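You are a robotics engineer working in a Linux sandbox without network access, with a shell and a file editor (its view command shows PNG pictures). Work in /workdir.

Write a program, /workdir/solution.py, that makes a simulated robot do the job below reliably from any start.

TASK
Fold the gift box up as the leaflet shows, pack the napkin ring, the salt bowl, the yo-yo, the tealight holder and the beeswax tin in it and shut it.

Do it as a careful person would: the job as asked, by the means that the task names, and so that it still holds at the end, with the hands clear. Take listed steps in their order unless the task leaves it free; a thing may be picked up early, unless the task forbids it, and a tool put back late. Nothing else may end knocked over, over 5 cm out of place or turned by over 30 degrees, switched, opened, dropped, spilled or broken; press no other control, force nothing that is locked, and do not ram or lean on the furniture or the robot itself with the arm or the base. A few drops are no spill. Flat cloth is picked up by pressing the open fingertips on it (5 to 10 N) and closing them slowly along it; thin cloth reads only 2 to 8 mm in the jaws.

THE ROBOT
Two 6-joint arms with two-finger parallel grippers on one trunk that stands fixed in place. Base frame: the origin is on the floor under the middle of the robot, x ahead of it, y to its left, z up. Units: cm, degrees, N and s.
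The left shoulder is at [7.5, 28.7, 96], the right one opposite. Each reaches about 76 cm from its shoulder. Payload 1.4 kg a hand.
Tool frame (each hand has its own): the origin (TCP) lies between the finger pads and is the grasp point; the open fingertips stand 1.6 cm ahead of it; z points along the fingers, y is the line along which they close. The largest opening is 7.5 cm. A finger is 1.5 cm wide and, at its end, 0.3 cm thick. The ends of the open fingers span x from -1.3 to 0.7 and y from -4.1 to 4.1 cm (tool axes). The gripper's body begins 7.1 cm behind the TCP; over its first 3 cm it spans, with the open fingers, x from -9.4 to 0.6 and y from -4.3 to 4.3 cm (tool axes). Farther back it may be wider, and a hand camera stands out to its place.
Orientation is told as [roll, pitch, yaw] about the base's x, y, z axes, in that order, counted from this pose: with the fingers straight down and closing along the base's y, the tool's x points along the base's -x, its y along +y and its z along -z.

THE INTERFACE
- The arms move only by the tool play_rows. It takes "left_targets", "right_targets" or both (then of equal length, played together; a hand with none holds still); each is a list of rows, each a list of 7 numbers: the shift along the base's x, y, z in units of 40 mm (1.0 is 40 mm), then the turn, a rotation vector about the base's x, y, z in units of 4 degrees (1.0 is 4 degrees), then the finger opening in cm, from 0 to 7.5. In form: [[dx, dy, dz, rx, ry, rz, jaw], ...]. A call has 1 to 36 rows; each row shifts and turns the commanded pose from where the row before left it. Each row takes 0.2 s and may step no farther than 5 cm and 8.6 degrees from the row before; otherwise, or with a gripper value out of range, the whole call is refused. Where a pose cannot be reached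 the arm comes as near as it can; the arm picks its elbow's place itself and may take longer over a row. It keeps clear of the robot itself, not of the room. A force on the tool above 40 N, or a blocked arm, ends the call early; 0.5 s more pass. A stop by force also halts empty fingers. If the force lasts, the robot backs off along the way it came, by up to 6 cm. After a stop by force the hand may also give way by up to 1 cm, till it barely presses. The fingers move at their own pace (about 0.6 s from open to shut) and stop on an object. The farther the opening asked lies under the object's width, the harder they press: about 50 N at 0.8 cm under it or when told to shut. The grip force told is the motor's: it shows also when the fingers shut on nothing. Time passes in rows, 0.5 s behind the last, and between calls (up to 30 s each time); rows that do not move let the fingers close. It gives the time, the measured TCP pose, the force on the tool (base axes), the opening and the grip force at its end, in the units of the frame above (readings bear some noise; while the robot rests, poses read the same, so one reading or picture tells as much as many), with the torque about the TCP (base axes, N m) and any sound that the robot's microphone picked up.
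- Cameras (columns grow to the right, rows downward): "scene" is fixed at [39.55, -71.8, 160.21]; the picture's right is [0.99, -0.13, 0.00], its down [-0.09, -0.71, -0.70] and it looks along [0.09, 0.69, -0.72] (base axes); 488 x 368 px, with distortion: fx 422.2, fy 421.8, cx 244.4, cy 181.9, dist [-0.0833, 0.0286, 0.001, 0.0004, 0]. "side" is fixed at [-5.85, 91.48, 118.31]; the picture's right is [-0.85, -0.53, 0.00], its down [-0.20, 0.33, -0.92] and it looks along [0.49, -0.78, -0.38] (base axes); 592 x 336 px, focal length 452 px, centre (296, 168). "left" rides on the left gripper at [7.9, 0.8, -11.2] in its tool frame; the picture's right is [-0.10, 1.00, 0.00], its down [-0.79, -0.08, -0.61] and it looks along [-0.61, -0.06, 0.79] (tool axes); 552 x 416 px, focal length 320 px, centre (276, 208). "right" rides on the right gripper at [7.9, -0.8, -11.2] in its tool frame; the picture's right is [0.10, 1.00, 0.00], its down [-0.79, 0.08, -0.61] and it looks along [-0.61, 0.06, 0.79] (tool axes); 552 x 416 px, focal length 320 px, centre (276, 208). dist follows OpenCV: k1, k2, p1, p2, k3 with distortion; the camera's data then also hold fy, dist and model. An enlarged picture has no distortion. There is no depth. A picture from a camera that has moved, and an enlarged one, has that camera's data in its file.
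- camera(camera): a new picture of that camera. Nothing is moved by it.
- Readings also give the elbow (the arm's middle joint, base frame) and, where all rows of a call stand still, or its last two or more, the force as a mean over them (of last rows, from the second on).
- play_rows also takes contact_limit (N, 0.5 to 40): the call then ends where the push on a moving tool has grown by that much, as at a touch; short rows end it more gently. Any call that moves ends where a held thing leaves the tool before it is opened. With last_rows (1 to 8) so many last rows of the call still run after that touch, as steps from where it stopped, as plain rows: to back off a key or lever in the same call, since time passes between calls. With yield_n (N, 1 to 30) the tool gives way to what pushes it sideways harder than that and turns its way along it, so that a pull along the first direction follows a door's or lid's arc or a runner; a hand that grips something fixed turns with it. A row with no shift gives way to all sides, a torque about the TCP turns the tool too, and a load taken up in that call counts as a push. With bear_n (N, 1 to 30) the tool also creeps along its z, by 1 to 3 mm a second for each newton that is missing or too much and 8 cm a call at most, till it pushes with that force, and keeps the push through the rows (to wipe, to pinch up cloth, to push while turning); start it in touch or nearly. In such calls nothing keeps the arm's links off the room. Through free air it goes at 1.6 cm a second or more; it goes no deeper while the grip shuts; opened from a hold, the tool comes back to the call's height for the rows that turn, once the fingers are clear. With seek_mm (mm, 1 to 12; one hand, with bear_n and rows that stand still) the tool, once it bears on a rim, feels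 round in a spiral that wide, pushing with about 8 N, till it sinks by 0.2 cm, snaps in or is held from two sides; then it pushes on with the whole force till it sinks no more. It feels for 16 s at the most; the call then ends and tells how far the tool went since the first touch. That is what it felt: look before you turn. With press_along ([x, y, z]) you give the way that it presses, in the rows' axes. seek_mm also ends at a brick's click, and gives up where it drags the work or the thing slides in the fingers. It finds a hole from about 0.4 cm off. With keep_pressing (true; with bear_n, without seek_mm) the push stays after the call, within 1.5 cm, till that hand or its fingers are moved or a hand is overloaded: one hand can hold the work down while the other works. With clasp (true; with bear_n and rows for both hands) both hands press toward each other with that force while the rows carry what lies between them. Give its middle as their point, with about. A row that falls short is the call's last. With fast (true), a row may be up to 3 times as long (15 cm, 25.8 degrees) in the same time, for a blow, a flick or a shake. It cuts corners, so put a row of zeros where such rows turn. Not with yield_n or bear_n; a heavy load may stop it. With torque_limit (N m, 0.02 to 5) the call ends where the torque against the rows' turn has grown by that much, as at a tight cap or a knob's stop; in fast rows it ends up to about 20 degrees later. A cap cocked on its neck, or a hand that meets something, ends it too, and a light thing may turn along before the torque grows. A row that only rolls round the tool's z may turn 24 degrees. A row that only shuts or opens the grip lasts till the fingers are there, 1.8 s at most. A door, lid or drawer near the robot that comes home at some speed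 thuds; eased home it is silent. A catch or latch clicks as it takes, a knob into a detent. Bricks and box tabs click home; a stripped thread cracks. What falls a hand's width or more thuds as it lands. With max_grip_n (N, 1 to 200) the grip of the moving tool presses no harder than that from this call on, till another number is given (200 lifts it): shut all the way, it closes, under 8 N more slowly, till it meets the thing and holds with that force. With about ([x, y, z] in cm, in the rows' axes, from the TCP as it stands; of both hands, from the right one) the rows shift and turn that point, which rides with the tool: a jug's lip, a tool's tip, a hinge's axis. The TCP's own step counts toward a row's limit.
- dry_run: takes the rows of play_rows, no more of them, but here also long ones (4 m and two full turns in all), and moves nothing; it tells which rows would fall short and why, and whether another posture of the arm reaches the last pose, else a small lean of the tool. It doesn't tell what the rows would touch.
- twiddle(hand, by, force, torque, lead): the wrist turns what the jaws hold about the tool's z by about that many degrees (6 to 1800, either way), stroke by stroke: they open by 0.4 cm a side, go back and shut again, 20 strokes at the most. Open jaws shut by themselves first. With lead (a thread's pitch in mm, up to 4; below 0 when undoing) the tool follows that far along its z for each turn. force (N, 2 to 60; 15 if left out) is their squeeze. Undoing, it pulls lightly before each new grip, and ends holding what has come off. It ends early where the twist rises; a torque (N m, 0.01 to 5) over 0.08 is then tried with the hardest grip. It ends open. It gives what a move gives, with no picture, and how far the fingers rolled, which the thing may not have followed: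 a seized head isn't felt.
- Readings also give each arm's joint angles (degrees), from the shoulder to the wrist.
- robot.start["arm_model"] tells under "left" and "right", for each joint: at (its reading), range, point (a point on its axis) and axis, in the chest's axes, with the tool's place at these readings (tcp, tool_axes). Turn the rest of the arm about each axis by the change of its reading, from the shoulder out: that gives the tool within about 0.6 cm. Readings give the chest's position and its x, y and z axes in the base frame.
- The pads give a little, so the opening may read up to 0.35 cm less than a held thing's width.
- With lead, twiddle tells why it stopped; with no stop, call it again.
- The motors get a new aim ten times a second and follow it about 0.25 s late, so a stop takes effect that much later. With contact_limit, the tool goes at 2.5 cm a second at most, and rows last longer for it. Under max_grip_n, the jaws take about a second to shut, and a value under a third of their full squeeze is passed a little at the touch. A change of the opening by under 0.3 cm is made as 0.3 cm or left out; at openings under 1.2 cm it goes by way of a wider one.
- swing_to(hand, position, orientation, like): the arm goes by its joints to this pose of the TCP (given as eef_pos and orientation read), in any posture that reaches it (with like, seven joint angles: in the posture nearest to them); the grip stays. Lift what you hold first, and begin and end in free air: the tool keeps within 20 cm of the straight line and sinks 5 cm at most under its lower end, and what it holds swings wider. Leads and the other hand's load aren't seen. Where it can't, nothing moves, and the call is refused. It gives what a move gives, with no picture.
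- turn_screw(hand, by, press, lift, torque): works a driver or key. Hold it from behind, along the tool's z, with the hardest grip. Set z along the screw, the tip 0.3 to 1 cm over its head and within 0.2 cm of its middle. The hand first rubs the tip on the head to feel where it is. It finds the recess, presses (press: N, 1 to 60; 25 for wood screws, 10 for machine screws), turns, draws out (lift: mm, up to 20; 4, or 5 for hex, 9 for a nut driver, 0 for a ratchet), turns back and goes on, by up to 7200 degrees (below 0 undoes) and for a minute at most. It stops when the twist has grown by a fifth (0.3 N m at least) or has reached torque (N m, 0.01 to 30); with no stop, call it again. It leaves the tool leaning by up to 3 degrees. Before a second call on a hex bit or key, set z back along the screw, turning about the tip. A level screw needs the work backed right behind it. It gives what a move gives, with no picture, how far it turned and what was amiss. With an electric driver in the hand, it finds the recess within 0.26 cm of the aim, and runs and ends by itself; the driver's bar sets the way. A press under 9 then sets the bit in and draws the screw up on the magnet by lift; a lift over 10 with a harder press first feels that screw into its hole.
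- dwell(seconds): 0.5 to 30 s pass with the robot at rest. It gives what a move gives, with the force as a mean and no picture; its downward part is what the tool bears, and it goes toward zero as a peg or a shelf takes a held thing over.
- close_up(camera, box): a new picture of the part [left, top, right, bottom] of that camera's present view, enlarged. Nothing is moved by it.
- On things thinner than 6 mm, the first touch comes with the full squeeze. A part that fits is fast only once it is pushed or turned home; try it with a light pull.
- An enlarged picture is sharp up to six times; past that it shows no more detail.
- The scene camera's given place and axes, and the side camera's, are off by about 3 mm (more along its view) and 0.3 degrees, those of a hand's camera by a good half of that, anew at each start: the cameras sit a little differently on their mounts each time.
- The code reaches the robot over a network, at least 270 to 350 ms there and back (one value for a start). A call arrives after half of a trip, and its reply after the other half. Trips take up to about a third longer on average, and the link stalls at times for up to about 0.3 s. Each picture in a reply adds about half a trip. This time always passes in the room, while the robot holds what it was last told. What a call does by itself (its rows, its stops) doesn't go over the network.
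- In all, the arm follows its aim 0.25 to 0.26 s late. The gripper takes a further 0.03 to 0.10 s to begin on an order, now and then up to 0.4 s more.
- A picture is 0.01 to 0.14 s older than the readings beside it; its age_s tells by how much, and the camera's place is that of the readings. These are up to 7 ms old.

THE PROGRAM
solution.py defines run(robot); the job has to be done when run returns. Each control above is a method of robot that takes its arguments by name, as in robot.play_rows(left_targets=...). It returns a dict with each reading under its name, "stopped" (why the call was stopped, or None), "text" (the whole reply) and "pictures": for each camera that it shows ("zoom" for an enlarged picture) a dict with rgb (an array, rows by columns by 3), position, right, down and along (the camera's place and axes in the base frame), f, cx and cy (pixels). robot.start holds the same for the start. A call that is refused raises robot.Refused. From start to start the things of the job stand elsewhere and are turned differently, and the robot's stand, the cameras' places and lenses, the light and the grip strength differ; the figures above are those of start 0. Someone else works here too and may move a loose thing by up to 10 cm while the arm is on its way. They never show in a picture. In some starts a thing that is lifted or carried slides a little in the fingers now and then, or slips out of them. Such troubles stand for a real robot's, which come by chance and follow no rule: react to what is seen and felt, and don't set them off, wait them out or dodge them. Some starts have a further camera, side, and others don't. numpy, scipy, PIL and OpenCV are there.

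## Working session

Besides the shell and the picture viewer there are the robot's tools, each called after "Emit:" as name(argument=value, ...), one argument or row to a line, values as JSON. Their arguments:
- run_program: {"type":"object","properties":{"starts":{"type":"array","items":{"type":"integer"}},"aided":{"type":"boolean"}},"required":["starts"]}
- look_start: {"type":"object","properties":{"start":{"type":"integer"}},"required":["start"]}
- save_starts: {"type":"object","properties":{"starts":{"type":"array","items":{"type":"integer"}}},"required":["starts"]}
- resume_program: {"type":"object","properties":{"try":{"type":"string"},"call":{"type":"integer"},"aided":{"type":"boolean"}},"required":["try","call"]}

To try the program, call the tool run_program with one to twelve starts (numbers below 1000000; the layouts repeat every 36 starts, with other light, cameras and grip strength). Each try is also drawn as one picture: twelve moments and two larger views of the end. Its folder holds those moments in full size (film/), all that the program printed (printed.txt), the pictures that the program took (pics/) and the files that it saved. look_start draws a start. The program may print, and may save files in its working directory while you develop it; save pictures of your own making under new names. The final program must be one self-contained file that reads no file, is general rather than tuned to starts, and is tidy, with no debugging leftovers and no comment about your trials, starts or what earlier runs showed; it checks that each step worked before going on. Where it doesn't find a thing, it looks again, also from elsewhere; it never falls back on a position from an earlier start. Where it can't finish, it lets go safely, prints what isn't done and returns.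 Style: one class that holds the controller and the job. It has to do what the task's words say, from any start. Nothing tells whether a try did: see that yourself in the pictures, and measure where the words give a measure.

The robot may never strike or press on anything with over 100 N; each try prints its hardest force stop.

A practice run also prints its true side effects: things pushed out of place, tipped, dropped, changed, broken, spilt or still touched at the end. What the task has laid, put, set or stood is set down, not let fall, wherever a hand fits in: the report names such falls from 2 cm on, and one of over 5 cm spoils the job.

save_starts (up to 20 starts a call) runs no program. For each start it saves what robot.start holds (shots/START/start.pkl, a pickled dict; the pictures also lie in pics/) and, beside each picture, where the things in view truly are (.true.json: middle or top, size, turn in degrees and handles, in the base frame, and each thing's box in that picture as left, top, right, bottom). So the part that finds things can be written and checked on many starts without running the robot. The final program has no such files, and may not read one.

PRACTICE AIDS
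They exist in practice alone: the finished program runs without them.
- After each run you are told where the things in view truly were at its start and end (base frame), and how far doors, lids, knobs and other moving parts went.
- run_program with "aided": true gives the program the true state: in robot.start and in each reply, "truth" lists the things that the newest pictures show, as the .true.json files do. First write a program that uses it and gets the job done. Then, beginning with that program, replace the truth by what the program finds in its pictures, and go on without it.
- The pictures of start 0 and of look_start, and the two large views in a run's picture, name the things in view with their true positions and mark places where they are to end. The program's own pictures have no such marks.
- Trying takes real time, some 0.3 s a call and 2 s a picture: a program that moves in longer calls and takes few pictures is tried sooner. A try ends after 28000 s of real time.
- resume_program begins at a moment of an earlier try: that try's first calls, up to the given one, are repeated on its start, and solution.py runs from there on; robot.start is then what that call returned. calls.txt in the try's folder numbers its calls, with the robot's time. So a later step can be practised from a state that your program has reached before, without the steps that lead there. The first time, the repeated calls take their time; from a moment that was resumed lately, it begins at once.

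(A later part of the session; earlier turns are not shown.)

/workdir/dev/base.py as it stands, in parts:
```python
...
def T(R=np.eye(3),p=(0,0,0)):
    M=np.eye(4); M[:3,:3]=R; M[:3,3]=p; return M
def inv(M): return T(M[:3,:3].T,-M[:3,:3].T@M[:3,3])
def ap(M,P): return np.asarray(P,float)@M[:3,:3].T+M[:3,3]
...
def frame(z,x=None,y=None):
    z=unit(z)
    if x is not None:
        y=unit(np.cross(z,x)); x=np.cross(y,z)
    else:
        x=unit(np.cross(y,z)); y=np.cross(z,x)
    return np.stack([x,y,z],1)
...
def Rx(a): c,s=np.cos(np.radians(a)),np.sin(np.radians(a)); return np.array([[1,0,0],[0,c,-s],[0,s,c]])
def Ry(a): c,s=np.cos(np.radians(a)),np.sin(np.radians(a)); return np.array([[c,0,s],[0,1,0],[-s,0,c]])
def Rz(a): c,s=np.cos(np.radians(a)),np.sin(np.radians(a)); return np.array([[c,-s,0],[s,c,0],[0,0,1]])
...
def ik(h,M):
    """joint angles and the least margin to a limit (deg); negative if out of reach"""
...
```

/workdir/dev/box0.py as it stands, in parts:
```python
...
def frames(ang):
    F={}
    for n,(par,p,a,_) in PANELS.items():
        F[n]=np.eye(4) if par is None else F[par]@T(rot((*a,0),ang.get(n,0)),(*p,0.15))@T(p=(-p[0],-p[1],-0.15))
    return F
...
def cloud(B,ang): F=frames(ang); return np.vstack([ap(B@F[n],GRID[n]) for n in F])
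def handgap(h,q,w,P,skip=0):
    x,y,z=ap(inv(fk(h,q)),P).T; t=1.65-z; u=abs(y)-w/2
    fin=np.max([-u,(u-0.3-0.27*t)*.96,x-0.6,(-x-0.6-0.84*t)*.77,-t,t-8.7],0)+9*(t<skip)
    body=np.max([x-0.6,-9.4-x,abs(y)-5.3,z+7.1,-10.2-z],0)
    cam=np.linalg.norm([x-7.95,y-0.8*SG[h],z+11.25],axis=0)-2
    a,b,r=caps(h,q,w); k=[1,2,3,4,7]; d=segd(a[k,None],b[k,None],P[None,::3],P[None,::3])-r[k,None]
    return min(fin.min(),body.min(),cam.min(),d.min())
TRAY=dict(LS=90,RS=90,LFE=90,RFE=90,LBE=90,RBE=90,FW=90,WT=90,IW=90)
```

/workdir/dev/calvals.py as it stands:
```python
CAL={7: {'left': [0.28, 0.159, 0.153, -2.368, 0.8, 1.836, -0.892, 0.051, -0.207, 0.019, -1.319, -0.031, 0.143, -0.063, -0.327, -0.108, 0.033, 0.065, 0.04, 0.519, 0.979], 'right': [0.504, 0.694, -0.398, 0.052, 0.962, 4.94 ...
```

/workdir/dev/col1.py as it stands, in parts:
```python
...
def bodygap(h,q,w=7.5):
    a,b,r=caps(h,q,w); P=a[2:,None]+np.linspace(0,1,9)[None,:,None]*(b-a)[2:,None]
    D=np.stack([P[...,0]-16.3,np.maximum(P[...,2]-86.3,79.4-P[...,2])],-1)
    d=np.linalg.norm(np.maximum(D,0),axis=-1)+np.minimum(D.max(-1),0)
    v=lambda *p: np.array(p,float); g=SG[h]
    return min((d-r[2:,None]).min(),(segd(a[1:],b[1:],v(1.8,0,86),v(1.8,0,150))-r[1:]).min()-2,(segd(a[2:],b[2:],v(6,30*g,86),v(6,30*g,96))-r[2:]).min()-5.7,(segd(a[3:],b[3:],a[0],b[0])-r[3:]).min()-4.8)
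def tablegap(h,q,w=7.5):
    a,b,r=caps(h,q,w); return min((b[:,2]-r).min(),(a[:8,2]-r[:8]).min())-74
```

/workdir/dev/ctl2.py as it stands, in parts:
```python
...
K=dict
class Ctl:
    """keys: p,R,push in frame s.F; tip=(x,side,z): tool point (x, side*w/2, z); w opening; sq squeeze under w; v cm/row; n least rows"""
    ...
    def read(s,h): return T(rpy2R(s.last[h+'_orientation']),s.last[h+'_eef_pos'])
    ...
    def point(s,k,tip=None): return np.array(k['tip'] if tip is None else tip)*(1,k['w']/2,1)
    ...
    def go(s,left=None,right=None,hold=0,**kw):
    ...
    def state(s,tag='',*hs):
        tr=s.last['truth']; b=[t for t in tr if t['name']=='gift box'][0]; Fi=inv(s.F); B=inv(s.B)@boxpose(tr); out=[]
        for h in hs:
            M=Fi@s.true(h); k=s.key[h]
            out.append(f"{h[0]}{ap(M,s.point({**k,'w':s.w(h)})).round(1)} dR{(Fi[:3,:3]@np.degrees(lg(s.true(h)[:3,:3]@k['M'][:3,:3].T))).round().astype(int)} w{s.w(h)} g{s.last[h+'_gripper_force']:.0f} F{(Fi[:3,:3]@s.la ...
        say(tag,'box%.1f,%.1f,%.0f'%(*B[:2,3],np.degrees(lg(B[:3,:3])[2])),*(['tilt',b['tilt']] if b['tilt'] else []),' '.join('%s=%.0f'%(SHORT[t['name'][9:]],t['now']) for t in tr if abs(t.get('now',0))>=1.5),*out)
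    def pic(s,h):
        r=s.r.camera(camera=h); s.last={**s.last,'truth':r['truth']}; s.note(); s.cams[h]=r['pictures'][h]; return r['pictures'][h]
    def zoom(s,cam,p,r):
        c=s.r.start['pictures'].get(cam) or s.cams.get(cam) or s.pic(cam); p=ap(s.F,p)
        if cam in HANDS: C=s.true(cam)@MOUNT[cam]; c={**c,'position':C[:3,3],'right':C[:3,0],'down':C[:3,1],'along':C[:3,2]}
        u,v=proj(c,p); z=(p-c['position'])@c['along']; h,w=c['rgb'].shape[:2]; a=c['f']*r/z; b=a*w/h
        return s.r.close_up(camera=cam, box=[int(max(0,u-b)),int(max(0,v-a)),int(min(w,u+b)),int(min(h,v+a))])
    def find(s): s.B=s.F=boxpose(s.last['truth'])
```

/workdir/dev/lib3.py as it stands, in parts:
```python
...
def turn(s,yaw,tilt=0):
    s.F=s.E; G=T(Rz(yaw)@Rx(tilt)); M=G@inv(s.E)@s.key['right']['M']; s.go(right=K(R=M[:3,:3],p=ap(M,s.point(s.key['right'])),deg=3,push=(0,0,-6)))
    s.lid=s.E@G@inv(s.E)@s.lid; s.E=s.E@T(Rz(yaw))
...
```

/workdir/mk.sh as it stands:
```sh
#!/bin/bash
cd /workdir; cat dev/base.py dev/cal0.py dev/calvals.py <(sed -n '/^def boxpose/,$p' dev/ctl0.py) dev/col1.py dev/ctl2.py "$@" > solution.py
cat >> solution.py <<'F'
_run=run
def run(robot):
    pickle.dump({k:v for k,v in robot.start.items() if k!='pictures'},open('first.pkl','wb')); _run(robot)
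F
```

```bash
cd /workdir && cat dev/lib2.py dev/box0.py dev/lib3.py dev/f8.py dev/f9.py mock.py
```

```text
def margin(s,h,keys):
    a=s.key[h]; m=99
    for k in keys:
        a=s.resolve(a,k); q,j=ik(h,a['M']); m=min(m,j/4,bodygap(h,q,a['w']),tablegap(h,q,a['w'])*2)
        if m<-2: break
    return m
def park(s,h):
    s.F=np.eye(4); g=SG[h]; s.swing(h,R=Rz(35*g)@frame((0.4,0,-1),x=(-1,0,0)),p=(33,52*g,98),tip=(0,0,1.65))
HINGE={'LS':(0,(-9.15,0),4.88),'RS':(180,(9.15,0),4.88),'IN':(90,(0,-14.9),4.93),'LW':(0,(-8.7,25),4.09),'RW':(180,(8.7,25),4.09),'FL':(-90,(0,32.9),4.07)}
RR=lambda fl,roll,pitch=0: Ry(roll)@Rx(pitch)@frame(DOWN,y=(fl,0,0))
TIPZ={'left':1.7,'right':1.55}
def fold(s,n,N=18,G=12,G2=10,top=50,goal=78,hands=HANDS):
    a,p,L=HINGE[n]; h=fl=None
    for k in range(8):
        if h and n!='LS': s.pic(h)
        s.find(); H=s.F=s.B@T(Rz(a),(*p,0)); a0=s.ang.get(n,0); d=min(3,7.1-L*cos(a0)); first=a0<8; r0=-4 if first else 0; tr=[]
        if a0>goal: break
        m,h,fl,p1=max((min(6,margin(s,g,[K(R=RR(f,r,pp),p=(dd,0,0.3),tip=(0,f,1.65),w=w) for r,pp,w,dd in ((-4,0 if first else p1,7.5,2.5),(top,p1,1,3))]))-0.03*abs(p1),g,f,p1) for g in ([h] if h else hands) for f in ([fl] if fl else (1,-1)) for p1 in (-35,-25,-15,0,15,25,35))
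        if first: p1=0
        go=lambda *k,**kw: s.go(**{h:list(k)},**kw); R=lambda r: RR(fl,r,p1); tip=(-0.6*np.sign(p1)*fl,fl,TIPZ[h])
        def note(r): tr.append('%s:%.0f/%.1f/%d/%.1f'%(r,s.ang.get(n,0),s.w(h),s.last[h+'_gripper_force'],ap(inv(boxpose(s.last['truth'])@T(Rz(a),(*p,0)))@s.true(h),(0,fl*s.w(h)/2,1.7))[0]))
        if k==0: park(s,HANDS[h=='left']); s.F=H; s.swing(h,R=R(0),p=(2,0,9),tip=tip,w=s.jaw[h])
        go(K(R=R(r0*.7),p=(d,0,1.5+L*sin(a0)),w=7.5,sq=0,tip=tip),K(p=(d,0,1.2)),K(p=(d,0,0.1),v=0.4),K(R=R(r0),p=(d,0,0.3),push=(0,0,-N)),K(w=d+L*cos(a0)-0.3,sq=6,n=2),hold=2,max_grip_n=G if first else G2); note('bit')
        w=s.w(h)
        if first: go(K(w=w,R=R(0)),K(R=R(22),w=w-0.3,deg=5),hold=2); note(22)
        else:
            go(K(R=R(top-8),w=w-1.5,deg=5)); note(top-8)
            if s.w(h)<3.2: go(K(w=1,R=R(top),n=5),hold=10); note(top)
            else: go(K(w=s.w(h),R=R(top)),hold=8); note(top)
        go(K(w=s.w(h),sq=0),K(R=R(0),w=7.5),K(push=(0,0,0)),K(by=(0,0,6))); s.state(f"{n} m{m:.1f} {h[0]}{fl} p{p1} "+' '.join(tr))
    return h,fl
def carry(s,h,fl,x,goal,y=0):
    s.find(); go=lambda *k,**kw: s.go(**{h:list(k)},**kw)
    go(K(R=RR(fl,0),p=(x,y,7),tip=(0,0,1.65),w=4,sq=0),K(p=(x,y,2)),K(w=0),hold=3,max_grip_n=20)
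    s.F=T(Rz(goal[2]),(*goal[:2],74)); go(K(R=RR(fl,0),p=(x,y,2.1),v=1.2,deg=3),K(p=(x,y,2),n=2),K(w=3),K(by=(0,0,7))); s.B=s.F; s.state('carried')
def press(s,h,x,y,pitch=25,N=16,w=7):
    g=SG[h]; s.F=s.B; R=RR(g,0,-g*pitch); tip=(0.6,0,TIPZ[h])
    s.swing(h,R=R,p=(x,y,10),tip=tip,w=s.jaw[h],sq=0)
    s.go(**{h:[K(p=(x,y,1.3),w=w),K(p=(x,y,0.1),v=0.4),K(p=(x,y,0.3),push=(0,0,-N))]})
def release(s,h): s.F=s.B; s.go(**{h:[K(push=(0,0,0)),K(by=(0,0,9))]})
def ear(s,h,sx,sy,wend=1.6):
    g=SG[h]; s.find(); go=lambda *k,**kw: s.go(**{h:list(k)},**kw)
    P=lambda u,v,z=1.6: (sx*(9.15-u),sy*(9.33-v),z); R=RR(g,0,-g*32); tip=(-0.6,-sx*g,TIPZ[h]); r=3.6
    go(K(R=R,tip=tip,p=P(-3.2,-3.4,6.5),w=1.3,sq=0),K(p=P(-3.2,-3.4)),K(p=P(-1,-3.5)))
    for a in (30,60,90): go(K(p=P(r*sin(a-15),-r*cos(a-15))),K(p=P(r*sin(a),-r*cos(a)),w=1.3+a/23)); s.state(' ear%d'%a,h)
    go(K(p=P(3.5,1)),K(p=P(3,2),w=4.2),K(p=P(2.4,2.6),w=3)); s.state(' ear',h)
    go(K(p=P(wend-0.15,2.6),w=wend,n=3),hold=8,max_grip_n=20); s.state(' pinch',h)
    go(K(p=P(4.5,2.2),w=6.5,n=3),K(p=P(4.2,-1.2)),K(p=P(4.2,-1.5,6.5))); s.state(' free')
def gripside(s,h,sx,y,pitch=28,N=12,lean=7):
    g=SG[h]; s.find(); R=RR(g,sx*lean,-g*pitch); tip=(0.6,0,TIPZ[h]); x=sx*9.2
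    s.go(**{h:[K(R=R,p=(x+sx*.7,y,7),tip=tip,w=4,sq=0),K(p=(x,y,1.2)),K(w=0,n=3)]},hold=2,max_grip_n=20)
    s.go(**{h:[K(p=(x,y,0.1),v=0.4),K(p=(x,y,0.3),push=(0,0,-N))]})
def letgo(s,h): s.go(**{h:[K(push=(0,0,0)),K(by=(0,0,0.3)),K(w=3,n=2),K(by=(0,0,8))]})
def sym(half): return half+[(-x,y) for x,y in half[::-1]]
PANELS={'floor':(None,None,None,sym([(9.15,-9.65),(9.15,9.65)])),
 'FW':('floor',(0,-9.65),(-1,0),sym([(9.25,-14.57),(9.25,-9.65)])),'WT':('FW',(0,-14.57),(-1,0),sym([(8.86,-15.24),(8.86,-14.57)])),'IW':('WT',(0,-15.24),(-1,0),sym([(8.58,-19.83),(8.86,-15.24)])),
 'BW':('floor',(0,9.65),(1,0),sym([(9.14,9.65),(9.14,14.55)])),'LID':('BW',(0,14.55),(1,0),sym([(8.74,14.55),(8.74,32.9)])),'FL':('LID',(0,32.9),(1,0),sym([(8.22,32.9),(7.04,36.97)]))}
for c,g in (('L',-1),('R',1)):
    m=lambda P:[(g*x,y) for x,y in P]
    PANELS[c+'S']=('floor',(9.15*g,0),(0,-g),m([(9.15,-9.33),(14.03,-9.33),(14.03,9.33),(9.15,9.33)]))
    PANELS[c+'FE']=(c+'S',(0,-9.33),(-1,0),m([(9.46,-9.33),(9.46,-15.21),(12.83,-15.21),(13.84,-13.19),(13.84,-9.33)]))
    PANELS[c+'BE']=(c+'S',(0,9.33),(1,0),m([(13.84,9.33),(13.84,13.02),(12.84,15.04),(9.45,15.04),(9.45,9.33)]))
    PANELS[c+'W']=('LID',(8.7*g,0),(0,-g),m([(8.74,15.18),(9.97,15.64),(11.19,16.83),(12.79,19.66),(12.79,30.66),(8.74,32.24)]))
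def frames(ang):
    F={}
    for n,(par,p,a,_) in PANELS.items():
        F[n]=np.eye(4) if par is None else F[par]@T(rot((*a,0),ang.get(n,0)),(*p,0.15))@T(p=(-p[0],-p[1],-0.15))
    return F
def grid(poly):
    poly=np.array(poly,np.float32); lo,hi=poly.min(0),poly.max(0)
    return np.array([(x,y,0.15) for x in np.linspace(lo[0],hi[0],int(hi[0]-lo[0])+2) for y in np.linspace(lo[1],hi[1],int(hi[1]-lo[1])+2) if cv2.pointPolygonTest(poly,(float(x),float(y)),True)>-0.1])
GRID={n:grid(v[3]) for n,v in PANELS.items()}
def cloud(B,ang): F=frames(ang); return np.vstack([ap(B@F[n],GRID[n]) for n in F])
def handgap(h,q,w,P,skip=0):
    x,y,z=ap(inv(fk(h,q)),P).T; t=1.65-z; u=abs(y)-w/2
    fin=np.max([-u,(u-0.3-0.27*t)*.96,x-0.6,(-x-0.6-0.84*t)*.77,-t,t-8.7],0)+9*(t<skip)
    body=np.max([x-0.6,-9.4-x,abs(y)-5.3,z+7.1,-10.2-z],0)
    cam=np.linalg.norm([x-7.95,y-0.8*SG[h],z+11.25],axis=0)-2
    a,b,r=caps(h,q,w); k=[1,2,3,4,7]; d=segd(a[k,None],b[k,None],P[None,::3],P[None,::3])-r[k,None]
    return min(fin.min(),body.min(),cam.min(),d.min())
TRAY=dict(LS=90,RS=90,LFE=90,RFE=90,LBE=90,RBE=90,FW=90,WT=90,IW=90)
def arc(s,h,axis,point,deg,step=5,**kw):
    M=inv(s.F)@s.key[h]['M']; p=ap(M,s.point(s.key[h])); n=int(np.ceil(abs(deg)/step)); point=np.array(point,float)
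    return [K(R=rot(axis,a)@M[:3,:3],p=point+rot(axis,a)@(p-point),**kw) for a in np.arange(1,n+1)/n*deg]
def lidframe(s): return s.lid
def turn(s,yaw,tilt=0):
    s.F=s.E; G=T(Rz(yaw)@Rx(tilt)); M=G@inv(s.E)@s.key['right']['M']; s.go(right=K(R=M[:3,:3],p=ap(M,s.point(s.key['right'])),deg=3,push=(0,0,-6)))
    s.lid=s.E@G@inv(s.E)@s.lid; s.E=s.E@T(Rz(yaw))
def airfold(s,n,cone,top,wait=15,r=2.6):
    h='left'; go=lambda *k,**kw: s.go(**{h:list(k)},**kw)
    s.F=lidframe(s)@{'LW':T(p=(-8.7,13.3,0)),'RW':T(Rz(180),(8.7,13.3,0)),'FL':T(Rz(-90),(0,18.35,0))}[n]
    z=np.array((cos(cone),sin(cone),0)); R=frame(z,y=(0,0,-1)); p=np.array((-r,0,0)); up={'LW':(0,1,0),'RW':(0,-1,0),'FL':(-1,0,0)}[n]; up=np.array(up)*4.5
    go(K(R=R,p=p+up,tip=(0,0,1.7),w=6,sq=0),K(p=p),K(w=0,n=4),hold=2,max_grip_n=40); s.state(n+' grip',h)
    for k in range(2): go(*arc(s,h,(0,1,0),(0,0,0),top/2)); s.state(n+' roll',h)
    s.last=s.r.dwell(seconds=wait); s.zoom('scene',(4,0,0),16); s.pic(h); s.state('held')
    go(*arc(s,h,(0,1,0),(0,0,0),-top*0.38),K(w=4,n=2),K(by=up if n!='FL' else (-5*cos(top*.62),0,5*sin(top*.62)))); s.pic(h); s.state(n+' free',h)
def aim(az,el,roll): return Rz(az)@Ry(el)@Rx(roll)@frame((1,0,0),x=(0,0,1))
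def on(n,x,y,z=0,**a): return ap(frames({**TRAY,**a})[n],(x,y,z))
def run(robot):
    s=Ctl(robot,CAL[7]); h='left'; go=lambda *k,**kw: s.go(**{h:list(k)},**kw); s.jaw['right']=s.key['right']['w']=0
    s.lid=T(Rz(1.1)@Rx(46),(38,33.8,95.6))@T(p=(0,-18.35,0)); s.E=T(Rz(1.1),(38.7,-1.2,74))
    turn(s,-13,-5); airfold(s,'LW',-45,108)
    s.F=lidframe(s); R=frame((0.7,-0.7,0),y=(0,0,-1)); go(K(p=(-12,23,4),R=R),K(p=(-2,24,3))); turn(s,37,9); s.F=lidframe(s); go(K(p=(11,21,0),R=frame((0.2,-0.8,0),y=(0,0,-1))))
    airfold(s,'RW',90,115); s.F=lidframe(s); go(K(p=(11,20,1),R=frame((0.1,-0.8,0),y=(0,0,-1))),K(p=(11,24,0),R=R)); turn(s,-15,-7); airfold(s,'FL',50,110,r=1.8)
def run(robot):
    s=Ctl(robot,CAL[7]); h='left'; go=lambda *k,**kw: s.go(**{h:list(k)},**kw); s.jaw['right']=s.key['right']['w']=0
    s.lid=np.eye(4); s.E=T(Rz(11),(38.7,-1.6,74)); turn(s,-11,-11); s.find(); s.state('flat','right')
    R=aim(-55,25,0)
    go(K(p=(0,24,27),R=aim(-10,50,0),w=0),K(p=(0,39,22),R=R),K(p=(0,38,11)),K(p=on('LID',0,30,-2,BW=32)))
    go(*[K(p=on('LID',0,30,BW=b,LID=l),R=aim(-55,e,0)) for b,l,e in ((33,0,25),(45,3,25),(56,8,25),(63,16,30),(69,28,35),(74,40,40),(79,50,45))]); s.pic(h); s.state('creased',h)
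    s.last=robot.dwell(seconds=15); s.zoom('scene',(0,5,8),16)
    go(*[K(p=on('LID',0,30,BW=b,LID=l),R=aim(-55,e,0)) for b,l,e in ((69,28,35),(56,8,25),(45,0,25))],K(by=(0,3,10))); s.pic(h); s.state('free',h)
    M=inv(s.B)@s.key['right']['M']; s.F=T(Rz(42),(40,6,74)); s.go(right=[K(R=M[:3,:3],p=ap(M,s.point(s.key['right'])),push=(0,0,-1),deg=3,v=1),K(w=4,n=2,push=(0,0,0)),K(by=(0,0,7))]); s.pic('scene'); s.find(); s.state('turned')
"""Kinematic stand-in: checks that solution.py runs and stays within the joint limits."""
import sys,os,json,glob,pickle,runpy
exec(open('/workdir/dev/base.py').read())
class Mock:
    class Refused(Exception): pass
    def __init__(s,n):
        s.start=pickle.load(open(f'/workdir/shots/{n}/start.pkl','rb')); d={}
        for f in glob.glob(f'/workdir/shots/{n}/pics/*.true.json'):
            for t in json.load(open(f))['things']: d[t['name']]=t
        s.start['truth']=list(d.values())
        if len(sys.argv)>2: s.start.update(pickle.load(open(glob.glob('/workdir/runs/%03d_*/first.pkl'%int(sys.argv[2]))[0],'rb')))
        s.st=dict(s.start); s.n=0; s.st.update({h+'_mean force':[0,0,0] for h in SG})
    def out(s): s.n+=1; return dict(s.st)
    def swing_to(s,hand,position,orientation,like=None):
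        q,m=ik(hand,T(rpy2R(orientation),position))
        if m<0: raise s.Refused(f'swing {hand} {q} {m}')
        s.st[hand+'_eef_pos']=position; s.st[hand+'_orientation']=orientation; return s.out()
    def play_rows(s,**k):
        for h in SG:
            for r in k.get(h+'_targets',[]):
                r=np.array(r); assert np.linalg.norm(r[:3])<=1.25 and np.linalg.norm(r[3:6])<=2.15,r
                s.st[h+'_eef_pos']=(s.st[h+'_eef_pos']+r[:3]*4).tolist(); s.st[h+'_orientation']=R2rpy(rv(np.radians(r[3:6]*4))@rpy2R(s.st[h+'_orientation'])).tolist(); s.st[h+'_gripper_width']=r[6]
        return s.out()
    def __getattr__(s,a): return lambda **k: s.out()
os.makedirs('/tmp/mock',exist_ok=True); os.chdir('/tmp/mock')
m=Mock(int(sys.argv[1]))
try: runpy.run_path('/workdir/solution.py')['run'](m); print('mock ok',m.n,'calls')
except Exception:
    import traceback; print(''.join(traceback.format_exc().splitlines(True)[-9:])); os.system('tail -2 log.txt')
os.system('grep -B1 -e TIGHT log.txt | cut -c1-70 | tail -20')
```

```bash
cd /workdir && ls runs/056_start7 runs/056_start7/pics runs/056_start7/film; tail -5 runs/056_start7/calls.txt; cat runs/056_start7/log.txt | tail -20; cat dev/cal0.py dev/vis0.py; sed -n '/^def boxpose/,$p' dev/ctl0.py
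```

```text
runs/056_start7:
calls.txt
film
film.png
first.pkl
log.txt
pics
printed.txt
solution.py

runs/056_start7/film:
00_452s.png
01_453s.png
02_453s.png
03_484s.png
04_484s.png
05_511s.png
06_511s.png
07_539s.png
08_539s.png
09_571s.png
10_571s.png
11_571s.png

runs/056_start7/pics:
200_scene.json
200_scene.png
207_zoom.json
207_zoom.png
208_left.json
208_left.png
210_left.json
210_left.png
219_zoom.json
219_zoom.png
220_left.json
220_left.png
222_left.json
222_left.png
230_zoom.json
230_zoom.png
231_left.json
231_left.png
234_left.json
234_left.png
180 565.9 s dwell
181 566.3 s close_up
182 566.8 s camera
183 570.8 s play_rows
184 571.1 s camera
LW grip box1.7,0.1,-11 tilt 11 FW=90 IW=91 WT=89 LW=-2 LS=90 RS=89 LBE=91 l[-2.7  0.1  0.4] dR[0 0 0] w0.24 g34 F[1 0 0]
LW roll box1.9,0.2,-11 tilt 11 FW=90 IW=91 WT=90 LW=51 LS=90 RS=89 LBE=91 l[-1.6  0.3  2.2] dR[ 1 -1  0] w0.24 g34 F[-1  0 -1]
LW roll box2.4,0.3,-13 tilt 11 FW=90 IW=91 WT=90 LW=107 LID=-2 FL=-11 LS=90 RS=89 LBE=91 l[0.5 0.6 2.5] dR[1 0 0] w0.24 g34 F[ 0  3 -1]
held box2.4,0.2,-13 tilt 11 FW=90 IW=91 WT=90 LW=107 LID=-2 FL=-11 LS=90 RS=89 LBE=91
LW free box2.3,0.2,-13 tilt 11 FW=90 IW=91 WT=90 LW=63 FL=-2 LS=90 RS=89 LID=-2 LBE=91 l[-1.1  4.7  2.5] dR[0 0 0] w3.97 g0 F[-1 -2  1]
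RW grip box-3.3,-1.1,21 tilt 18 FW=90 IW=91 WT=90 RW=-2 LS=90 RS=89 LBE=91 l[-2.4 -0.   0.4] dR[1 0 0] w0.24 g34 F[2 0 1]
RW roll box-3.5,-1.1,22 tilt 18 FW=90 IW=91 WT=90 RW=53 LID=-2 LS=90 RS=89 RBE=89 l[-1.3 -0.3  2.2] dR[-1 -2  0] w0.24 g34 F[-4 -3  0]
RW roll box-4.0,-1.1,24 tilt 19 FW=90 IW=91 WT=90 RW=110 FL=-5 LID=-8 LS=90 RS=89 LW=63 l[ 0.6 -0.8  1.2] dR[-3 -3  2] w0.24 g34 F[-3 -2  0]
held box-4.0,-1.2,24 tilt 19 FW=90 IW=91 WT=90 RW=111 FL=-4 LID=-8 LS=90 RS=89 LW=63
RW free box-4.0,-1.2,24 tilt 19 FW=90 IW=91 WT=90 FL=-2 RW=65 LS=90 RS=89 LID=-2 LBE=91 l[-0.8 -4.7  2.6] dR[0 0 0] w4.02 g0 F[ 1  1 -1]
FL grip box-2.0,-1.0,11 tilt 10 FW=90 IW=91 WT=90 LS=90 LID=-2 RS=89 RW=65 LW=63 l[-1.9  0.   0.1] dR[-1  0  0] w0.24 g33 F[0 1 1]
FL roll box-2.1,-0.9,12 tilt 10 FW=90 IW=91 FL=54 WT=90 LS=90 RS=89 RW=65 LW=63 l[-0.8 -0.2  1.7] dR[-1 -2  1] w0.24 g34 F[0 2 2]
FL roll box-1.9,-0.8,11 tilt 10 IW=90 FW=90 FL=106 WT=90 RW=65 LS=90 LW=63 RS=89 l[1.6 0.4 2.1] dR[ 1 -5  0] w0.24 g33 F[2 2 1]
held box-2.0,-0.8,11 tilt 10 IW=90 FW=90 FL=107 WT=90 RW=65 LS=90 LW=63 RS=89
FL free box-1.9,-0.7,11 tilt 11 IW=90 FW=90 WT=90 FL=63 LS=90 RS=89 RW=65 LW=63 l[-2.7 -0.1  6.5] dR[0 0 0] w4.02 g0 F[ 1  0 -2]
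def grav(h,q):
    L=chain(h,q); g=SG[h]
    ax=[(0,0,-g),(0,1,0),(0,1,0),(0,1,0),(0,0,g),(-g,0,0)]
    ms=[(1,1.3,(0,0,13)),(2,0.85,(12,0,5)),(3,0.5,(6,0,5)),(4,0.4,(0,0,0)),(5,0.8,(6,0,0))]
    P=[(k,m*0.0981,ap(L[k],p)) for k,m,p in ms]; out=np.zeros(6)
    for j in range(1,5):
        a=L[j][:3,:3]@ax[j]; d=sum(m*(p-L[j][:3,3]) for k,m,p in P if k>=j); out[j]=d[0]*a[1]-d[1]*a[0]
    return out
def calfk(h,q,x):
    dq=x[:6].copy(); dq[1:5]+=x[17:21]*grav(h,q)[1:5]; o=np.array((6,30*SG[h],96))
    return T(p=o)@nudge(np.eye(4),x[6:12])@T(p=-o)@nudge(fk(h,q+dq),np.r_[x[12:17],0])
PRIOR=np.array([0,0,0,0,0,0, 0,0,0, 0,-1.2,0, 0,0,0,0,0, 0.06,0.03,0.45,0.7])
PSD=np.array([0.6,1,1,2.5,1.5,3, 1,0.5,0.5, 0.2,0.6,0.2, 0.17,0.17,0.25,0.17,0.17, 0.04,0.1,0.3,0.5])
from scipy.ndimage import map_coordinates, gaussian_filter
HALF=np.array([(3.3,-19.83),(3.5,-20.12),(6.5,-20.12),(6.7,-19.83),(8.58,-19.83),(8.86,-15.25),(8.86,-14.6),(9.25,-14.6),(9.25,-9.95),(9.15,-9.65),(9.15,-9.33),(9.46,-9.33),(9.46,-15.21),(12.83,-15.21),(13.84,-13.19),(13.84,-9.33),(14.03,-9.33),(14.03,9.33),(13.84,9.33),(13.84,13.02),(12.84,15.04),(9.45,15.04),(9.45,9.33),(9.14,9.33),(9.14,14.55),(8.74,14.55),(8.74,15.18),(9.97,15.64),(11.19,16.83),(12.79,19.66),(12.79,30.66),(8.74,32.24),(8.74,32.91),(8.22,32.91),(7.04,36.97)])
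SLOT=np.array([(3.21,-9.09),(3.21,-8.68),(6.83,-8.68),(6.83,-9.09)])
def outline(half=None,slot=None,step=0.5,counts=None):
    half=HALF if half is None else half; slot=SLOT if slot is None else slot
    P=[];D=[]
    ref=(np.vstack([HALF,HALF[::-1]*(-1,1)]),SLOT,SLOT[::-1]*(-1,1))
    for poly,p0 in zip((np.vstack([half,half[::-1]*(-1,1)]),slot,slot[::-1]*(-1,1)),ref):
        for a,b,a0,b0 in zip(poly,np.roll(poly,-1,0),p0,np.roll(p0,-1,0)):
            L=np.linalg.norm(b0-a0); n=int(round(L/step))
            if L<0.45: continue
            for t in (np.arange(n)+0.5)/n: P.append([*(a+t*(b-a)),0.3]); D.append([*unit(b-a),0])
    return np.array(P),np.array(D)
def handmask(h,uv):
    u=uv[:,0] if h=='left' else 552-uv[:,0]; v=uv[:,1]
    top=np.interp(u,[45,52,120,165,186,210,213,275,280,350,352,372,400,490,535,540],[420,310,250,200,162,162,340,340,300,298,146,146,190,258,310,420])
    return (v<top)&(uv[:,0]>3)&(uv[:,0]<549)&(v>3)&(v<412)
def pin(C,P,c):
    p=ap(inv(C),P); return p[:,:2]/np.maximum(p[:,2:],1)*c['f']+(c['cx'],c['cy'])
def edges(g,uv,n,R):
    t=np.arange(-R-1,R+1.01,0.5); X=uv[:,None]+t[None,:,None]*n[:,None]-0.5
    v=map_coordinates(g,[X[...,1],X[...,0]],order=1,mode='nearest'); d=v[:,:-2]-v[:,2:]; t=t[1:-1]
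    k=1+np.argmax((d*(1-0.4*np.abs(t)/R))[:,1:-1],1); i=np.arange(len(k)); a,b,c=d[i,k-1],d[i,k],d[i,k+1]
    return t[k]+0.5*np.clip(0.5*(a-c)/np.minimum(a-2*b+c,-1e-6),-1,1),b
def nudge(C,x): return C@T(rv(np.radians(x[3:6])),x[:3])
def fitcam(c,h,C0,radii=(30,20,12,6,3,2)):
    P,D=outline(); rgb=c['rgb'].astype(float); g=gaussian_filter(rgb[...,0]*0.7+rgb[...,1]*0.3,0.7); x=np.zeros(6)
    for R in radii:
        C=nudge(C0,x); uv=pin(C,P,c); t=pin(C,P+0.01*D,c)-uv; t/=np.linalg.norm(t,axis=1)[:,None]; n=np.stack([-t[:,1],t[:,0]],1)
        off,st=edges(g,uv,n,R); m=uv+off[:,None]*n; ok=handmask(h,uv)&handmask(h,m)&(st>10)
        f=lambda x: np.r_[np.sum((pin(nudge(C0,x),P[ok],c)-m[ok])*n[ok],1),x/[1,1,1,3,3,3]*R/4]
        sol=least_squares(f,x,loss='cauchy',f_scale=R/6); x=sol.x
    r=sol.fun[:-6]; cov=np.linalg.inv(sol.jac.T@sol.jac)
    return nudge(C0,x),dict(ok=ok,m=m,n=n,r=r,sd=np.sqrt(np.diag(cov)),vis=handmask(h,uv).sum(),inl=(abs(r)<0.7).sum())
def boxpose(truth):
    d={t['name']:t for t in truth}; c=np.array(d['gift box']['centre'])
    ref={'left side':(-9.15,0),'right side':(9.15,0),'front wall':(0,-9.65),'back wall':(0,9.65)}
    ref2={'left side':(-11.62,0),'right side':(11.62,0),'front wall':(0,-12.12),'back wall':(0,12.11),'inner wall':(0,-17.67),'wall top':(0,-14.92),'left front ear':(-11.6,-12.25),'right front ear':(11.6,-12.25),'left back ear':(-11.6,12.07),'left lid wing':(-10.61,24.03)}
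    A=[(0,0)];B=[c[:2]]
    flat=all(abs(t.get('now',0))<1 for t in truth)
    for k,v in ref.items():
        if 'gift box '+k in d: A.append(v);B.append(d['gift box '+k]['pivot'][:2])
    for k,v in ref2.items():
        if flat and 'gift box '+k in d: A.append(v);B.append(d['gift box '+k]['centre'][:2])
    A=np.array(A)@[1,1j];B=np.array(B)@[1,1j]
    y=np.angle(np.sum((B-B.mean())*np.conj(A-A.mean()))) if len(A)>2 else np.radians(d['gift box']['yaw']); o=B.mean()-A.mean()*np.exp(1j*y)
    return T(Rz(np.degrees(y)),(o.real,o.imag,74.0))
```

```bash
cd /workdir && cat dev/f3.py dev/f4.py dev/f5.py dev/f6.py dev/f7.py dev/e1.py dev/a5.py; cat dev/calvals.py; ls pics
```

```text
def run(robot):
    s=Ctl(robot,CAL[7])
    h,fl=fold(s,'LS'); carry(s,h,fl,-9.4,(39,14,-6)); fold(s,'RS'); s.last=robot.dwell(seconds=0.5)
    fold(s,'LW',top=58,goal=84); fold(s,'RW',top=58,goal=84); fold(s,'FL',top=58,goal=84)
def run(robot):
    s=Ctl(robot,CAL[7]); carry(s,'left',1,9.4,(37,7.5,0))
    s.swing('right',R=RR(-1,0,32),p=(-10,-13,10))
    for sx in (1,-1):
        s.go(left=K(R=RR(1,0,-28),p=(9*sx,7,9)),right=K(p=(9*sx,-13,9)))
        gripside(s,'left',sx,5); ear(s,'right',sx,-1); letgo(s,'left'); s.go(left=K(p=(9*sx,13,9)))
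        gripside(s,'right',sx,-4.5); ear(s,'left',sx,1); letgo(s,'right')
    s.go(left=K(p=(0,18,12)),right=K(p=(0,-18,12))); s.zoom('scene',(0,0,2),16)
def run(robot):
    s=Ctl(robot,CAL[7]); h='right'; go=lambda *k,**kw: s.go(**{h:list(k)},**kw); R=lambda r: RR(1,r)
    gripside(s,'left',-1,3); B=s.B; FW=B@T(Rz(90),(0,-9.65,0))
    s.F=FW; s.swing(h,R=R(-45),p=(-13,0,7),tip=(0,1,1.55)); go(K(R=R(-55),p=(-12.5,0,2),w=0),K(p=(-12,0,1.2),v=0.5))
    s.F=B; s.go(left=[K(push=(0,0,0)),K(p=(-9.2,3,4.5),R=RR(1,-17,-28),v=0.8)]); s.state('lifted','left')
    s.F=FW; go(K(p=(-8,0,1.2),v=0.7),K(p=(-7.6,0,3),v=0.7)); s.state('under',h)
    s.F=B; s.go(left=[K(p=(-9.2,3,0.2),v=0.5),K(p=(-9.15,3,0.3),R=RR(1,1,-28),push=(0,0,-16))]); s.F=FW; s.state('down',h)
    go(*[K(R=R(r),p=(x,0,z),w=w,v=0.8) for x,z,r,w in ((-6.6,4.8,-52,0),(-4.8,6.5,-45,0),(-2.6,7.7,-35,3),(-0.3,8.3,-25,6))])
    for x,z,r,w,F,t in ((2.7,7.8,-20,6,(3,0,-2),0),(4,5.2,-15,6,(1,0,-6),10),(3.8,3.4,-5,4.4,(0,0,-6),0),(3.4,2,0,3.7,(0,0,-6),0),(3,1,0,3.2,(0,0,-6),0)):
        go(K(R=R(r),p=(x,0,z),w=w,v=0.8,push=F),hold=t); s.state('%.1f,%.1f'%(x,z),h)
    s.zoom('scene',(0,0,3),10)
    for G in (15,25,35,50): go(K(p=(1.2,0,1),w=1.4,sq=2,n=3,push=(0,0,-3)),max_grip_n=G,hold=3); s.state('closing',h)
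    go(K(sq=2),hold=4); s.state('closed',h)
    go(K(w=4,sq=0,p=(2.3,0,1.5),n=2,push=(0,0,0)),K(by=(0,0,8))); s.state('free',h)
    go(K(w=0,p=(0.33,0,7),tip=(0,0,1.55)),K(p=(0.33,0,5.1),v=0.4))
    for F in (6,12,20): go(K(push=(0,0,-F)),hold=3); s.state('press',h)
    go(K(push=(0,0,0)),K(by=(0,-3,4))); s.state('free',h); s.F=B; letgo(s,'left'); s.zoom('scene',(0,-5,3),12)
def run(robot):
    s=Ctl(robot,CAL[7]); h='right'; go=lambda *k,**kw: s.go(**{h:list(k)},**kw)
    say([k for k in robot.start])
    park(s,'left'); s.find()
    s.swing(h,R=RR(-1,0),p=(0,-9.3,8),tip=(0,0,1.55))
    go(K(w=7.5,p=(0,-9.3,6.2)),K(p=(0,-9.3,5.0),v=0.4))
    for F in (4,8,14,20):
        go(K(push=(0,0,-F)),hold=3); s.state('press',h); say({k:v for k,v in s.last.items() if k not in robot.start})
    go(K(push=(0,0,0)),K(by=(0,0,4))); s.state('free',h)
    s.last=robot.dwell(seconds=10); s.state('later')
    go(K(R=RR(-1,0,-30),p=(0,-4,8))); s.zoom(h,(0,-9,1),5)
def run(robot):
    s=Ctl(robot,CAL[7]); park(s,'right'); s.find(); h='left'; go=lambda *k,**kw: s.go(**{h:list(k)},**kw)
    R=RR(1,0,22)
    s.swing(h,R=R,p=(-9.15,-0.5,8),tip=(0,0,1.7)); go(K(w=4,sq=0),K(p=(-9.15,-0.5,2)),K(w=0,n=3),hold=2,max_grip_n=40); s.state('grip',h)
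    go(*arc(s,h,(-1,0,0),(0,9.65,0.15),45,push=(0,0,-1))); s.state('45',h)
    go(*arc(s,h,(-1,0,0),(0,9.65,0.15),45,push=(0,0,-3))); s.state('90',h)
    s.last=robot.dwell(seconds=20); s.state('held',h)
    go(*arc(s,h,(-1,0,0),(0,9.65,0.15),-90,push=(0,0,0))); s.state('down',h)
    go(K(w=4,n=2),K(by=(0,0,7)),K(p=(-6,8,25),R=Rz(90)@RR(1,0,-45)),K(p=(-6,20,31))); s.pic('scene'); s.state('free')
    s.find(); s.swing('right',R=Rz(90)@RR(1,0),p=(0,-9.3,8),tip=(0,0,1.55)); s.go(right=[K(w=4,sq=0),K(p=(0,-9.3,1.2)),K(w=0,n=3),K(push=(0,0,-6))],max_grip_n=40)
    s.go(right=arc(s,'right',(1,0,0),(0,-9.8,0),15)); s.pic('scene'); s.state('tilted','right'); say([t for t in s.last['truth'] if 'lid' in t['name'] or 'back wall' in t['name']])
def run(robot):
    s=Ctl(robot); B=boxpose(robot.start['truth']); rng=np.random.default_rng(1)
    CAM={h:inv(s.read(h))@camT(robot.start['pictures'][h]) for h in HANDS}
    for h in HANDS:
        home=s.read(h); n=0
        while n<24:
            tgt=ap(B,(rng.uniform(-8,8),rng.uniform(-15,15),0))
            q=np.array([rng.uniform(-40,70),rng.uniform(-10,70),rng.uniform(30,140),rng.uniform(-30,85),rng.uniform(40,140),rng.uniform(-110,110)])
            M=fk(h,q); C=M@CAM[h]; p=ap(inv(C),tgt)
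            if not(18<p[2]<40 and abs(p[0]/p[2])<0.15 and -0.4<p[1]/p[2]<-0.1): continue
            if min(ap(M,[(0,0,2),(-10,6,-7),(-10,-6,-7),(9,0,-11)])[:,2])<82 or M[0,3]>55 or M[0,3]<22: continue
            try: s.swing(h,M)
            except robot.Refused as e: print(e); continue
            n+=1
            if n%2:
                M=M.copy(); M[:3,3]+=rng.uniform(-2,2,3); s.move(h,M,hold=1)
            else: s.last=robot.dwell(seconds=0.5)
            s.pic(h); E=s.read(h)
            print(h,n,s.q(h),E[:3,3]-M[:3,3],np.degrees(lg(E[:3,:3]@M[:3,:3].T)),s.last[h+'_contact_force'],s.last['stopped'])
        s.swing(h,fk(h,[-30,0,90,80,90,0]))
    pickle.dump((B,s.log),open('log.pkl','wb'))
for f in ('base','vis0','cal0'): exec(open(f'dev/{f}.py').read())
out=pickle.load(open('dev/cal2.pkl','rb')); CAL={}
for run in ('006_start7','006_start1'):
  for h in SG:
    D=[o for o in out if o['run']==run and o['h']==h]
    for o in D: o['q']=ik(h,o['Mr'])[0];  o['X']=inv(o['Mr'])@camT(o['c'])
    def f(x):
        r=[]
        for o in D:
            E=inv(o['B']@o['C'])@calfk(h,o['q'],x)@o['X']; r.append(o['W']@np.r_[E[:3,3],np.degrees(lg(E[:3,:3]))]/np.sqrt(o['i']['inl']))
        return np.r_[np.ravel(r)/0.25,(x-PRIOR)/PSD]
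    s=least_squares(f,PRIOR); print(run,h,np.sqrt(np.sum(s.fun[:-21]**2)/len(D))*0.25,s.x)
    CAL.setdefault(int(run[-1]),{})[h]=np.round(s.x,3).tolist()
open('dev/calvals.py','w').write('CAL='+repr(CAL)+'\n')
CAL={7: {'left': [0.28, 0.159, 0.153, -2.368, 0.8, 1.836, -0.892, 0.051, -0.207, 0.019, -1.319, -0.031, 0.143, -0.063, -0.327, -0.108, 0.033, 0.065, 0.04, 0.519, 0.979], 'right': [0.504, 0.694, -0.398, 0.052, 0.962, 4.941, 0.211, -0.246, -0.426, 0.088, -1.859, 0.057, -0.107, 0.09, -0.214, 0.117, -0.107, 0.054, 0.178, 0.247, 1.1]}, 1: {'left': [0.492, -0.26, 1.055, 2.609, 0.536, 0.973, 1.634, 0.037, -0.429, -0.054, -1.257, -0.055, -0.185, -0.019, 0.056, 0.031, 0.025, 0.076, -0.026, 0.722, 1.323], 'right': [0.063, 1.085, -0.238, -2.628, 0.372, 2.226, -0.945, -0.079, 0.232, 0.025, -1.134, 0.007, 0.035, -0.06, 0.022, -0.027, 0.021, 0.021, 0.062, 0.275, 1.154]}}
grid0.png
grid1.png
grid2.png
leaf.png
m.png
```

```bash
cd /workdir && sed -i 's/aim(-55,25,0)/aim(-55,25,100)/; s/aim(-55,e,0)/aim(-55,e,100)/g; s/aim(-10,50,0)/aim(-10,50,100)/' dev/f9.py && ./mk.sh dev/lib2.py dev/box0.py dev/lib3.py dev/f9.py && ls runs | tail -3; ls runs/000_fake; python3 mock.py 7 0; python3 mont.py 2 600 runs/056_start7/film/11_571s.png pics/leaf.png
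```

```text
054_start7
055_start7
056_start7
first.pkl
flat box0.0,0.0,0 WT=88 IW=91 FW=89 RFE=90 LFE=90 RS=89 LS=91 RBE=90 LBE=92 r[ -0.5 -10.3  -1.1] dR[-3  1  0] w0.0 g38 F[0 1 5]
LIMIT left 1 [-50.78  46.19  64.79  98.88  28.33 -42.54] -10.87769692223786
    go(K(p=(0,24,27),R=aim(-10,50,100),w=0),K(p=(0,39,22),R=R),K(p=(0,38,11)),K(p=on('LID',0,30,-2,BW=32)))
    ~~^^^^^^^^^^^^^^^^^^^^^^^^^^^^^^^^^^^^^^^^^^^^^^^^^^^^^^^^^^^^^^^^^^^^^^^^^^^^^^^^^^^^^^^^^^^^^^^^^^^^^
  File "/workdir/solution.py", line 298, in <lambda>
    s=Ctl(robot,CAL[7]); h='left'; go=lambda *k,**kw: s.go(**{h:list(k)},**kw); s.jaw['right']=s.key['right']['w']=0
                                                      ~~~~^^^^^^^^^^^^^^^^^^^^
  File "/workdir/solution.py", line 164, in go
    if m<-8: say('LIMIT',h,j,q,m); raise RuntimeError('limit')
                                   ^^^^^^^^^^^^^^^^^^^^^^^^^^^
RuntimeError: limit
```

View /workdir/pics/m.png

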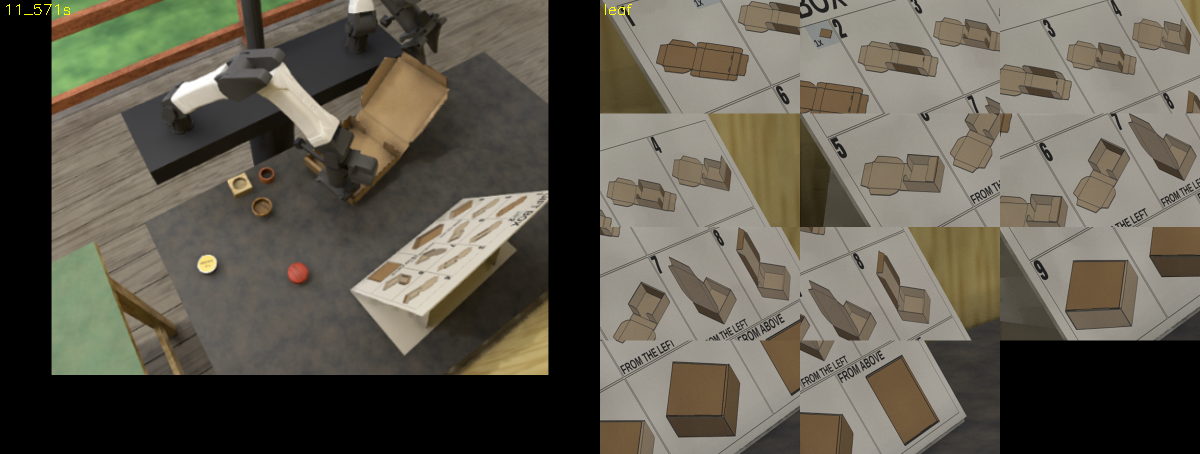

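```bash
cd /workdir && cat > dev/srch.py <<'E'
for f in ('base','col1','box0'): exec(open(f'/workdir/dev/{f}.py').read())
import itertools
def sin(a): return np.sin(np.radians(a))
def cos(a): return np.cos(np.radians(a))
def aim(az,el,roll): return Rz(az)@Ry(el)@Rx(roll)@frame((1,0,0),x=(0,0,1))
def on(n,x,y,z=0,**a): return ap(frames({**TRAY,**a})[n],(x,y,z))
def ev(h,B,p,R,ang,w=0,skip=1.5,tip=(0,0,1.65)):
    M=B@T(R,np.array(p)-R@tip); q,m=ik(h,M)
    if m<0: return m/4-3,q,(m,)
    r=(m/4,bodygap(h,q,w),tablegap(h,q,w)*2,handgap(h,q,w,cloud(B,{**TRAY,**ang}),skip)*4+1)
    return min(r),q,np.round(r,1)
def best(h,B,steps,azs,els,rolls,n=6,**k):
    out=[]
    for a in itertools.product(azs,els,rolls):
        m=99
        for p,ang in steps:
            e=ev(h,B,p,aim(*a),ang,**k)
            if e[0]<m: m=e[0]; d=e
            if m<-3: break
        out.append((round(m,1),a,d[1].round(),d[2]))
    out.sort(key=lambda o:-o[0])
    for o in out[:n]: print(*o)
E
cat > dev/b5.py <<'E'
exec(open('dev/srch.py').read())
W=dict(LW=63,RW=63,FL=63)
for yaw,c in ((0,(38.7,8)),(11,(37,8)),(25,(38,6)),(40,(40,6))):
    B=T(Rz(yaw),(*c,74)); print(yaw)
    best('left',B,[(on('LID',0,28,BW=b,LID=l),dict(BW=b,LID=l,**W)) for b,l in ((33,0),(56,8),(69,28),(79,50))],range(-120,61,15),(0,15,30,45),range(0,360,30))
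E
python3 dev/b5.py
```

```text
0
0.8 (-75, 15, 30) [-36.  63.  87.  83.  25.   4.] [1.3 7.9 4.7 0.8]
0.7 (-75, 15, 60) [-34.  63.  83.  85.  24. -24.] [0.7 9.  8.1 1.3]
0.3 (-75, 15, 90) [-33.  60.  83.  87.  24. -52.] [ 0.3  9.5 12.6  0.7]
0.1 (-60, 15, 60) [-38.  49. 107.  50.  17.   2.] [ 3.7 10.6  8.4  0.1]
0.1 (-60, 15, 90) [-37.  45. 107.  51.  16. -24.] [ 3.6  7.4 15.3  0.1]
0.0 (-90, 30, 0) [-33.  57.  85.  81.  43.  38.] [ 1.7 12.2 11.5  0. ]
11
1.3 (-75, 15, 60) [-44.  50. 112.  67.  23. -21.] [5.3 6.1 8.4 1.3]
1.2 (-90, 15, 30) [-41.  60.  99.  83.  33.  -6.] [1.3 6.3 3.5 1.2]
0.7 (-75, 15, 90) [-42.  46. 112.  68.  22. -49.] [ 4.9  1.6 13.1  0.7]
0.5 (-90, 15, 60) [-39.  58.  96.  85.  31. -34.] [0.6 7.4 6.8 0.5]
0.1 (-90, 15, 90) [-37.  55.  97.  88.  30. -63.] [ 0.1  3.7 11.2  0.8]
0.1 (-60, 15, 60) [-48.  39. 132.  33.  16.   5.] [3.6 4.2 8.4 0.1]
25
0.9 (-120, 15, 0) [-37.  58. 109.  81.  44.  16.] [1.7 6.7 1.7 0.9]
0.8 (-105, 15, 30) [-41.  54. 116.  72.  34.  -6.] [4.  4.5 3.4 0.8]
0.8 (-105, 15, 60) [-38.  51. 114.  75.  32. -34.] [3.3 4.9 6.8 0.8]
0.6 (-120, 15, 30) [-34.  59. 105.  84.  42. -12.] [1.1 4.7 2.9 0.6]
0.5 (-90, 15, 60) [-45.  45. 127.  59.  24. -24.] [5.6 3.5 8.  0.5]
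0.4 (-90, 15, 90) [-43.  40. 128.  61.  23. -51.] [ 5.3  0.4 12.7  0.8]
40
0.6 (-120, 15, 30) [-40.  50. 130.  62.  33.  -6.] [6.5 1.3 3.5 0.6]
-0.2 (-120, 15, 60) [-37.  46. 128.  65.  31. -33.] [ 5.8  2.5  6.9 -0.2]
-0.3 (-105, 15, 60) [-44.  41. 140.  50.  24. -24.] [ 5.6 -0.3  8.1  0.8]
-1.6 (-105, 15, 90) [-42.  35. 141.  52.  23. -50.] [ 5.2 -1.6 12.8 -1.3]
-2.0 (-90, 30, 60) [-47.  11. 162.  20.  31.  16.] [ 3.3 -1.3 15.  -2. ]
-2.1 (-105, 30, 60) [-41.  20. 148.  37.  34.   1.] [ 6.6  0.2 15.  -2.1]
```

```bash
cd /workdir && cat > dev/f9.py <<'E'
def run(robot):
    s=Ctl(robot,CAL[7]); h='left'; go=lambda *k,**kw: s.go(**{h:list(k)},**kw); s.jaw['right']=s.key['right']['w']=0
    s.lid=np.eye(4); s.E=T(Rz(11),(38.7,-1.6,74)); turn(s,0,-11); s.B=s.F=s.E@T(p=(0,9.65,0)); s.state('flat','right')
    R=aim(-75,15,60)
    go(K(p=(0,27,30),R=aim(-30,30,60),w=0),K(p=(0,39,22),R=R),K(p=(0,38,11)),K(p=on('LID',0,28,-2,BW=32)))
    go(*[K(p=on('LID',0,28,BW=b,LID=l)) for b,l in ((33,0),(45,3),(56,8),(63,16),(69,28),(74,40),(79,50))]); s.pic(h); s.state('creased',h)
    s.last=robot.dwell(seconds=15); s.zoom('scene',(0,5,8),16)
    go(*[K(p=on('LID',0,28,BW=b,LID=l)) for b,l in ((69,28),(56,8),(45,0))],K(by=(0,3,10))); s.pic(h); s.state('free',h)
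    M=inv(s.B)@s.key['right']['M']; s.F=T(Rz(42),(40,6,74)); s.go(right=[K(R=M[:3,:3],p=ap(M,s.point(s.key['right'])),push=(0,0,-1),deg=3,v=1),K(w=4,n=2,push=(0,0,0)),K(by=(0,0,7))]); s.pic('scene'); s.find(); s.state('turned')
E
./mk.sh dev/lib2.py dev/box0.py dev/lib3.py dev/f9.py; python3 mock.py 7 0
```

```text
flat box1.7,0.3,-10 WT=88 IW=91 FW=89 RFE=90 LFE=90 RS=89 LS=91 RBE=90 LBE=92 r[-0.7 -9.7 -1.1] dR[-2  1  0] w0.0 g38 F[0 1 5]
LIMIT left 1 [-59.9   34.86  94.43 100.56  28.69 -21.59] -12.561844641261004
    go(K(p=(0,27,30),R=aim(-30,30,60),w=0),K(p=(0,39,22),R=R),K(p=(0,38,11)),K(p=on('LID',0,28,-2,BW=32)))
    ~~^^^^^^^^^^^^^^^^^^^^^^^^^^^^^^^^^^^^^^^^^^^^^^^^^^^^^^^^^^^^^^^^^^^^^^^^^^^^^^^^^^^^^^^^^^^^^^^^^^^^
  File "/workdir/solution.py", line 298, in <lambda>
    s=Ctl(robot,CAL[7]); h='left'; go=lambda *k,**kw: s.go(**{h:list(k)},**kw); s.jaw['right']=s.key['right']['w']=0
                                                      ~~~~^^^^^^^^^^^^^^^^^^^^
  File "/workdir/solution.py", line 164, in go
    if m<-8: say('LIMIT',h,j,q,m); raise RuntimeError('limit')
                                   ^^^^^^^^^^^^^^^^^^^^^^^^^^^
RuntimeError: limit
```

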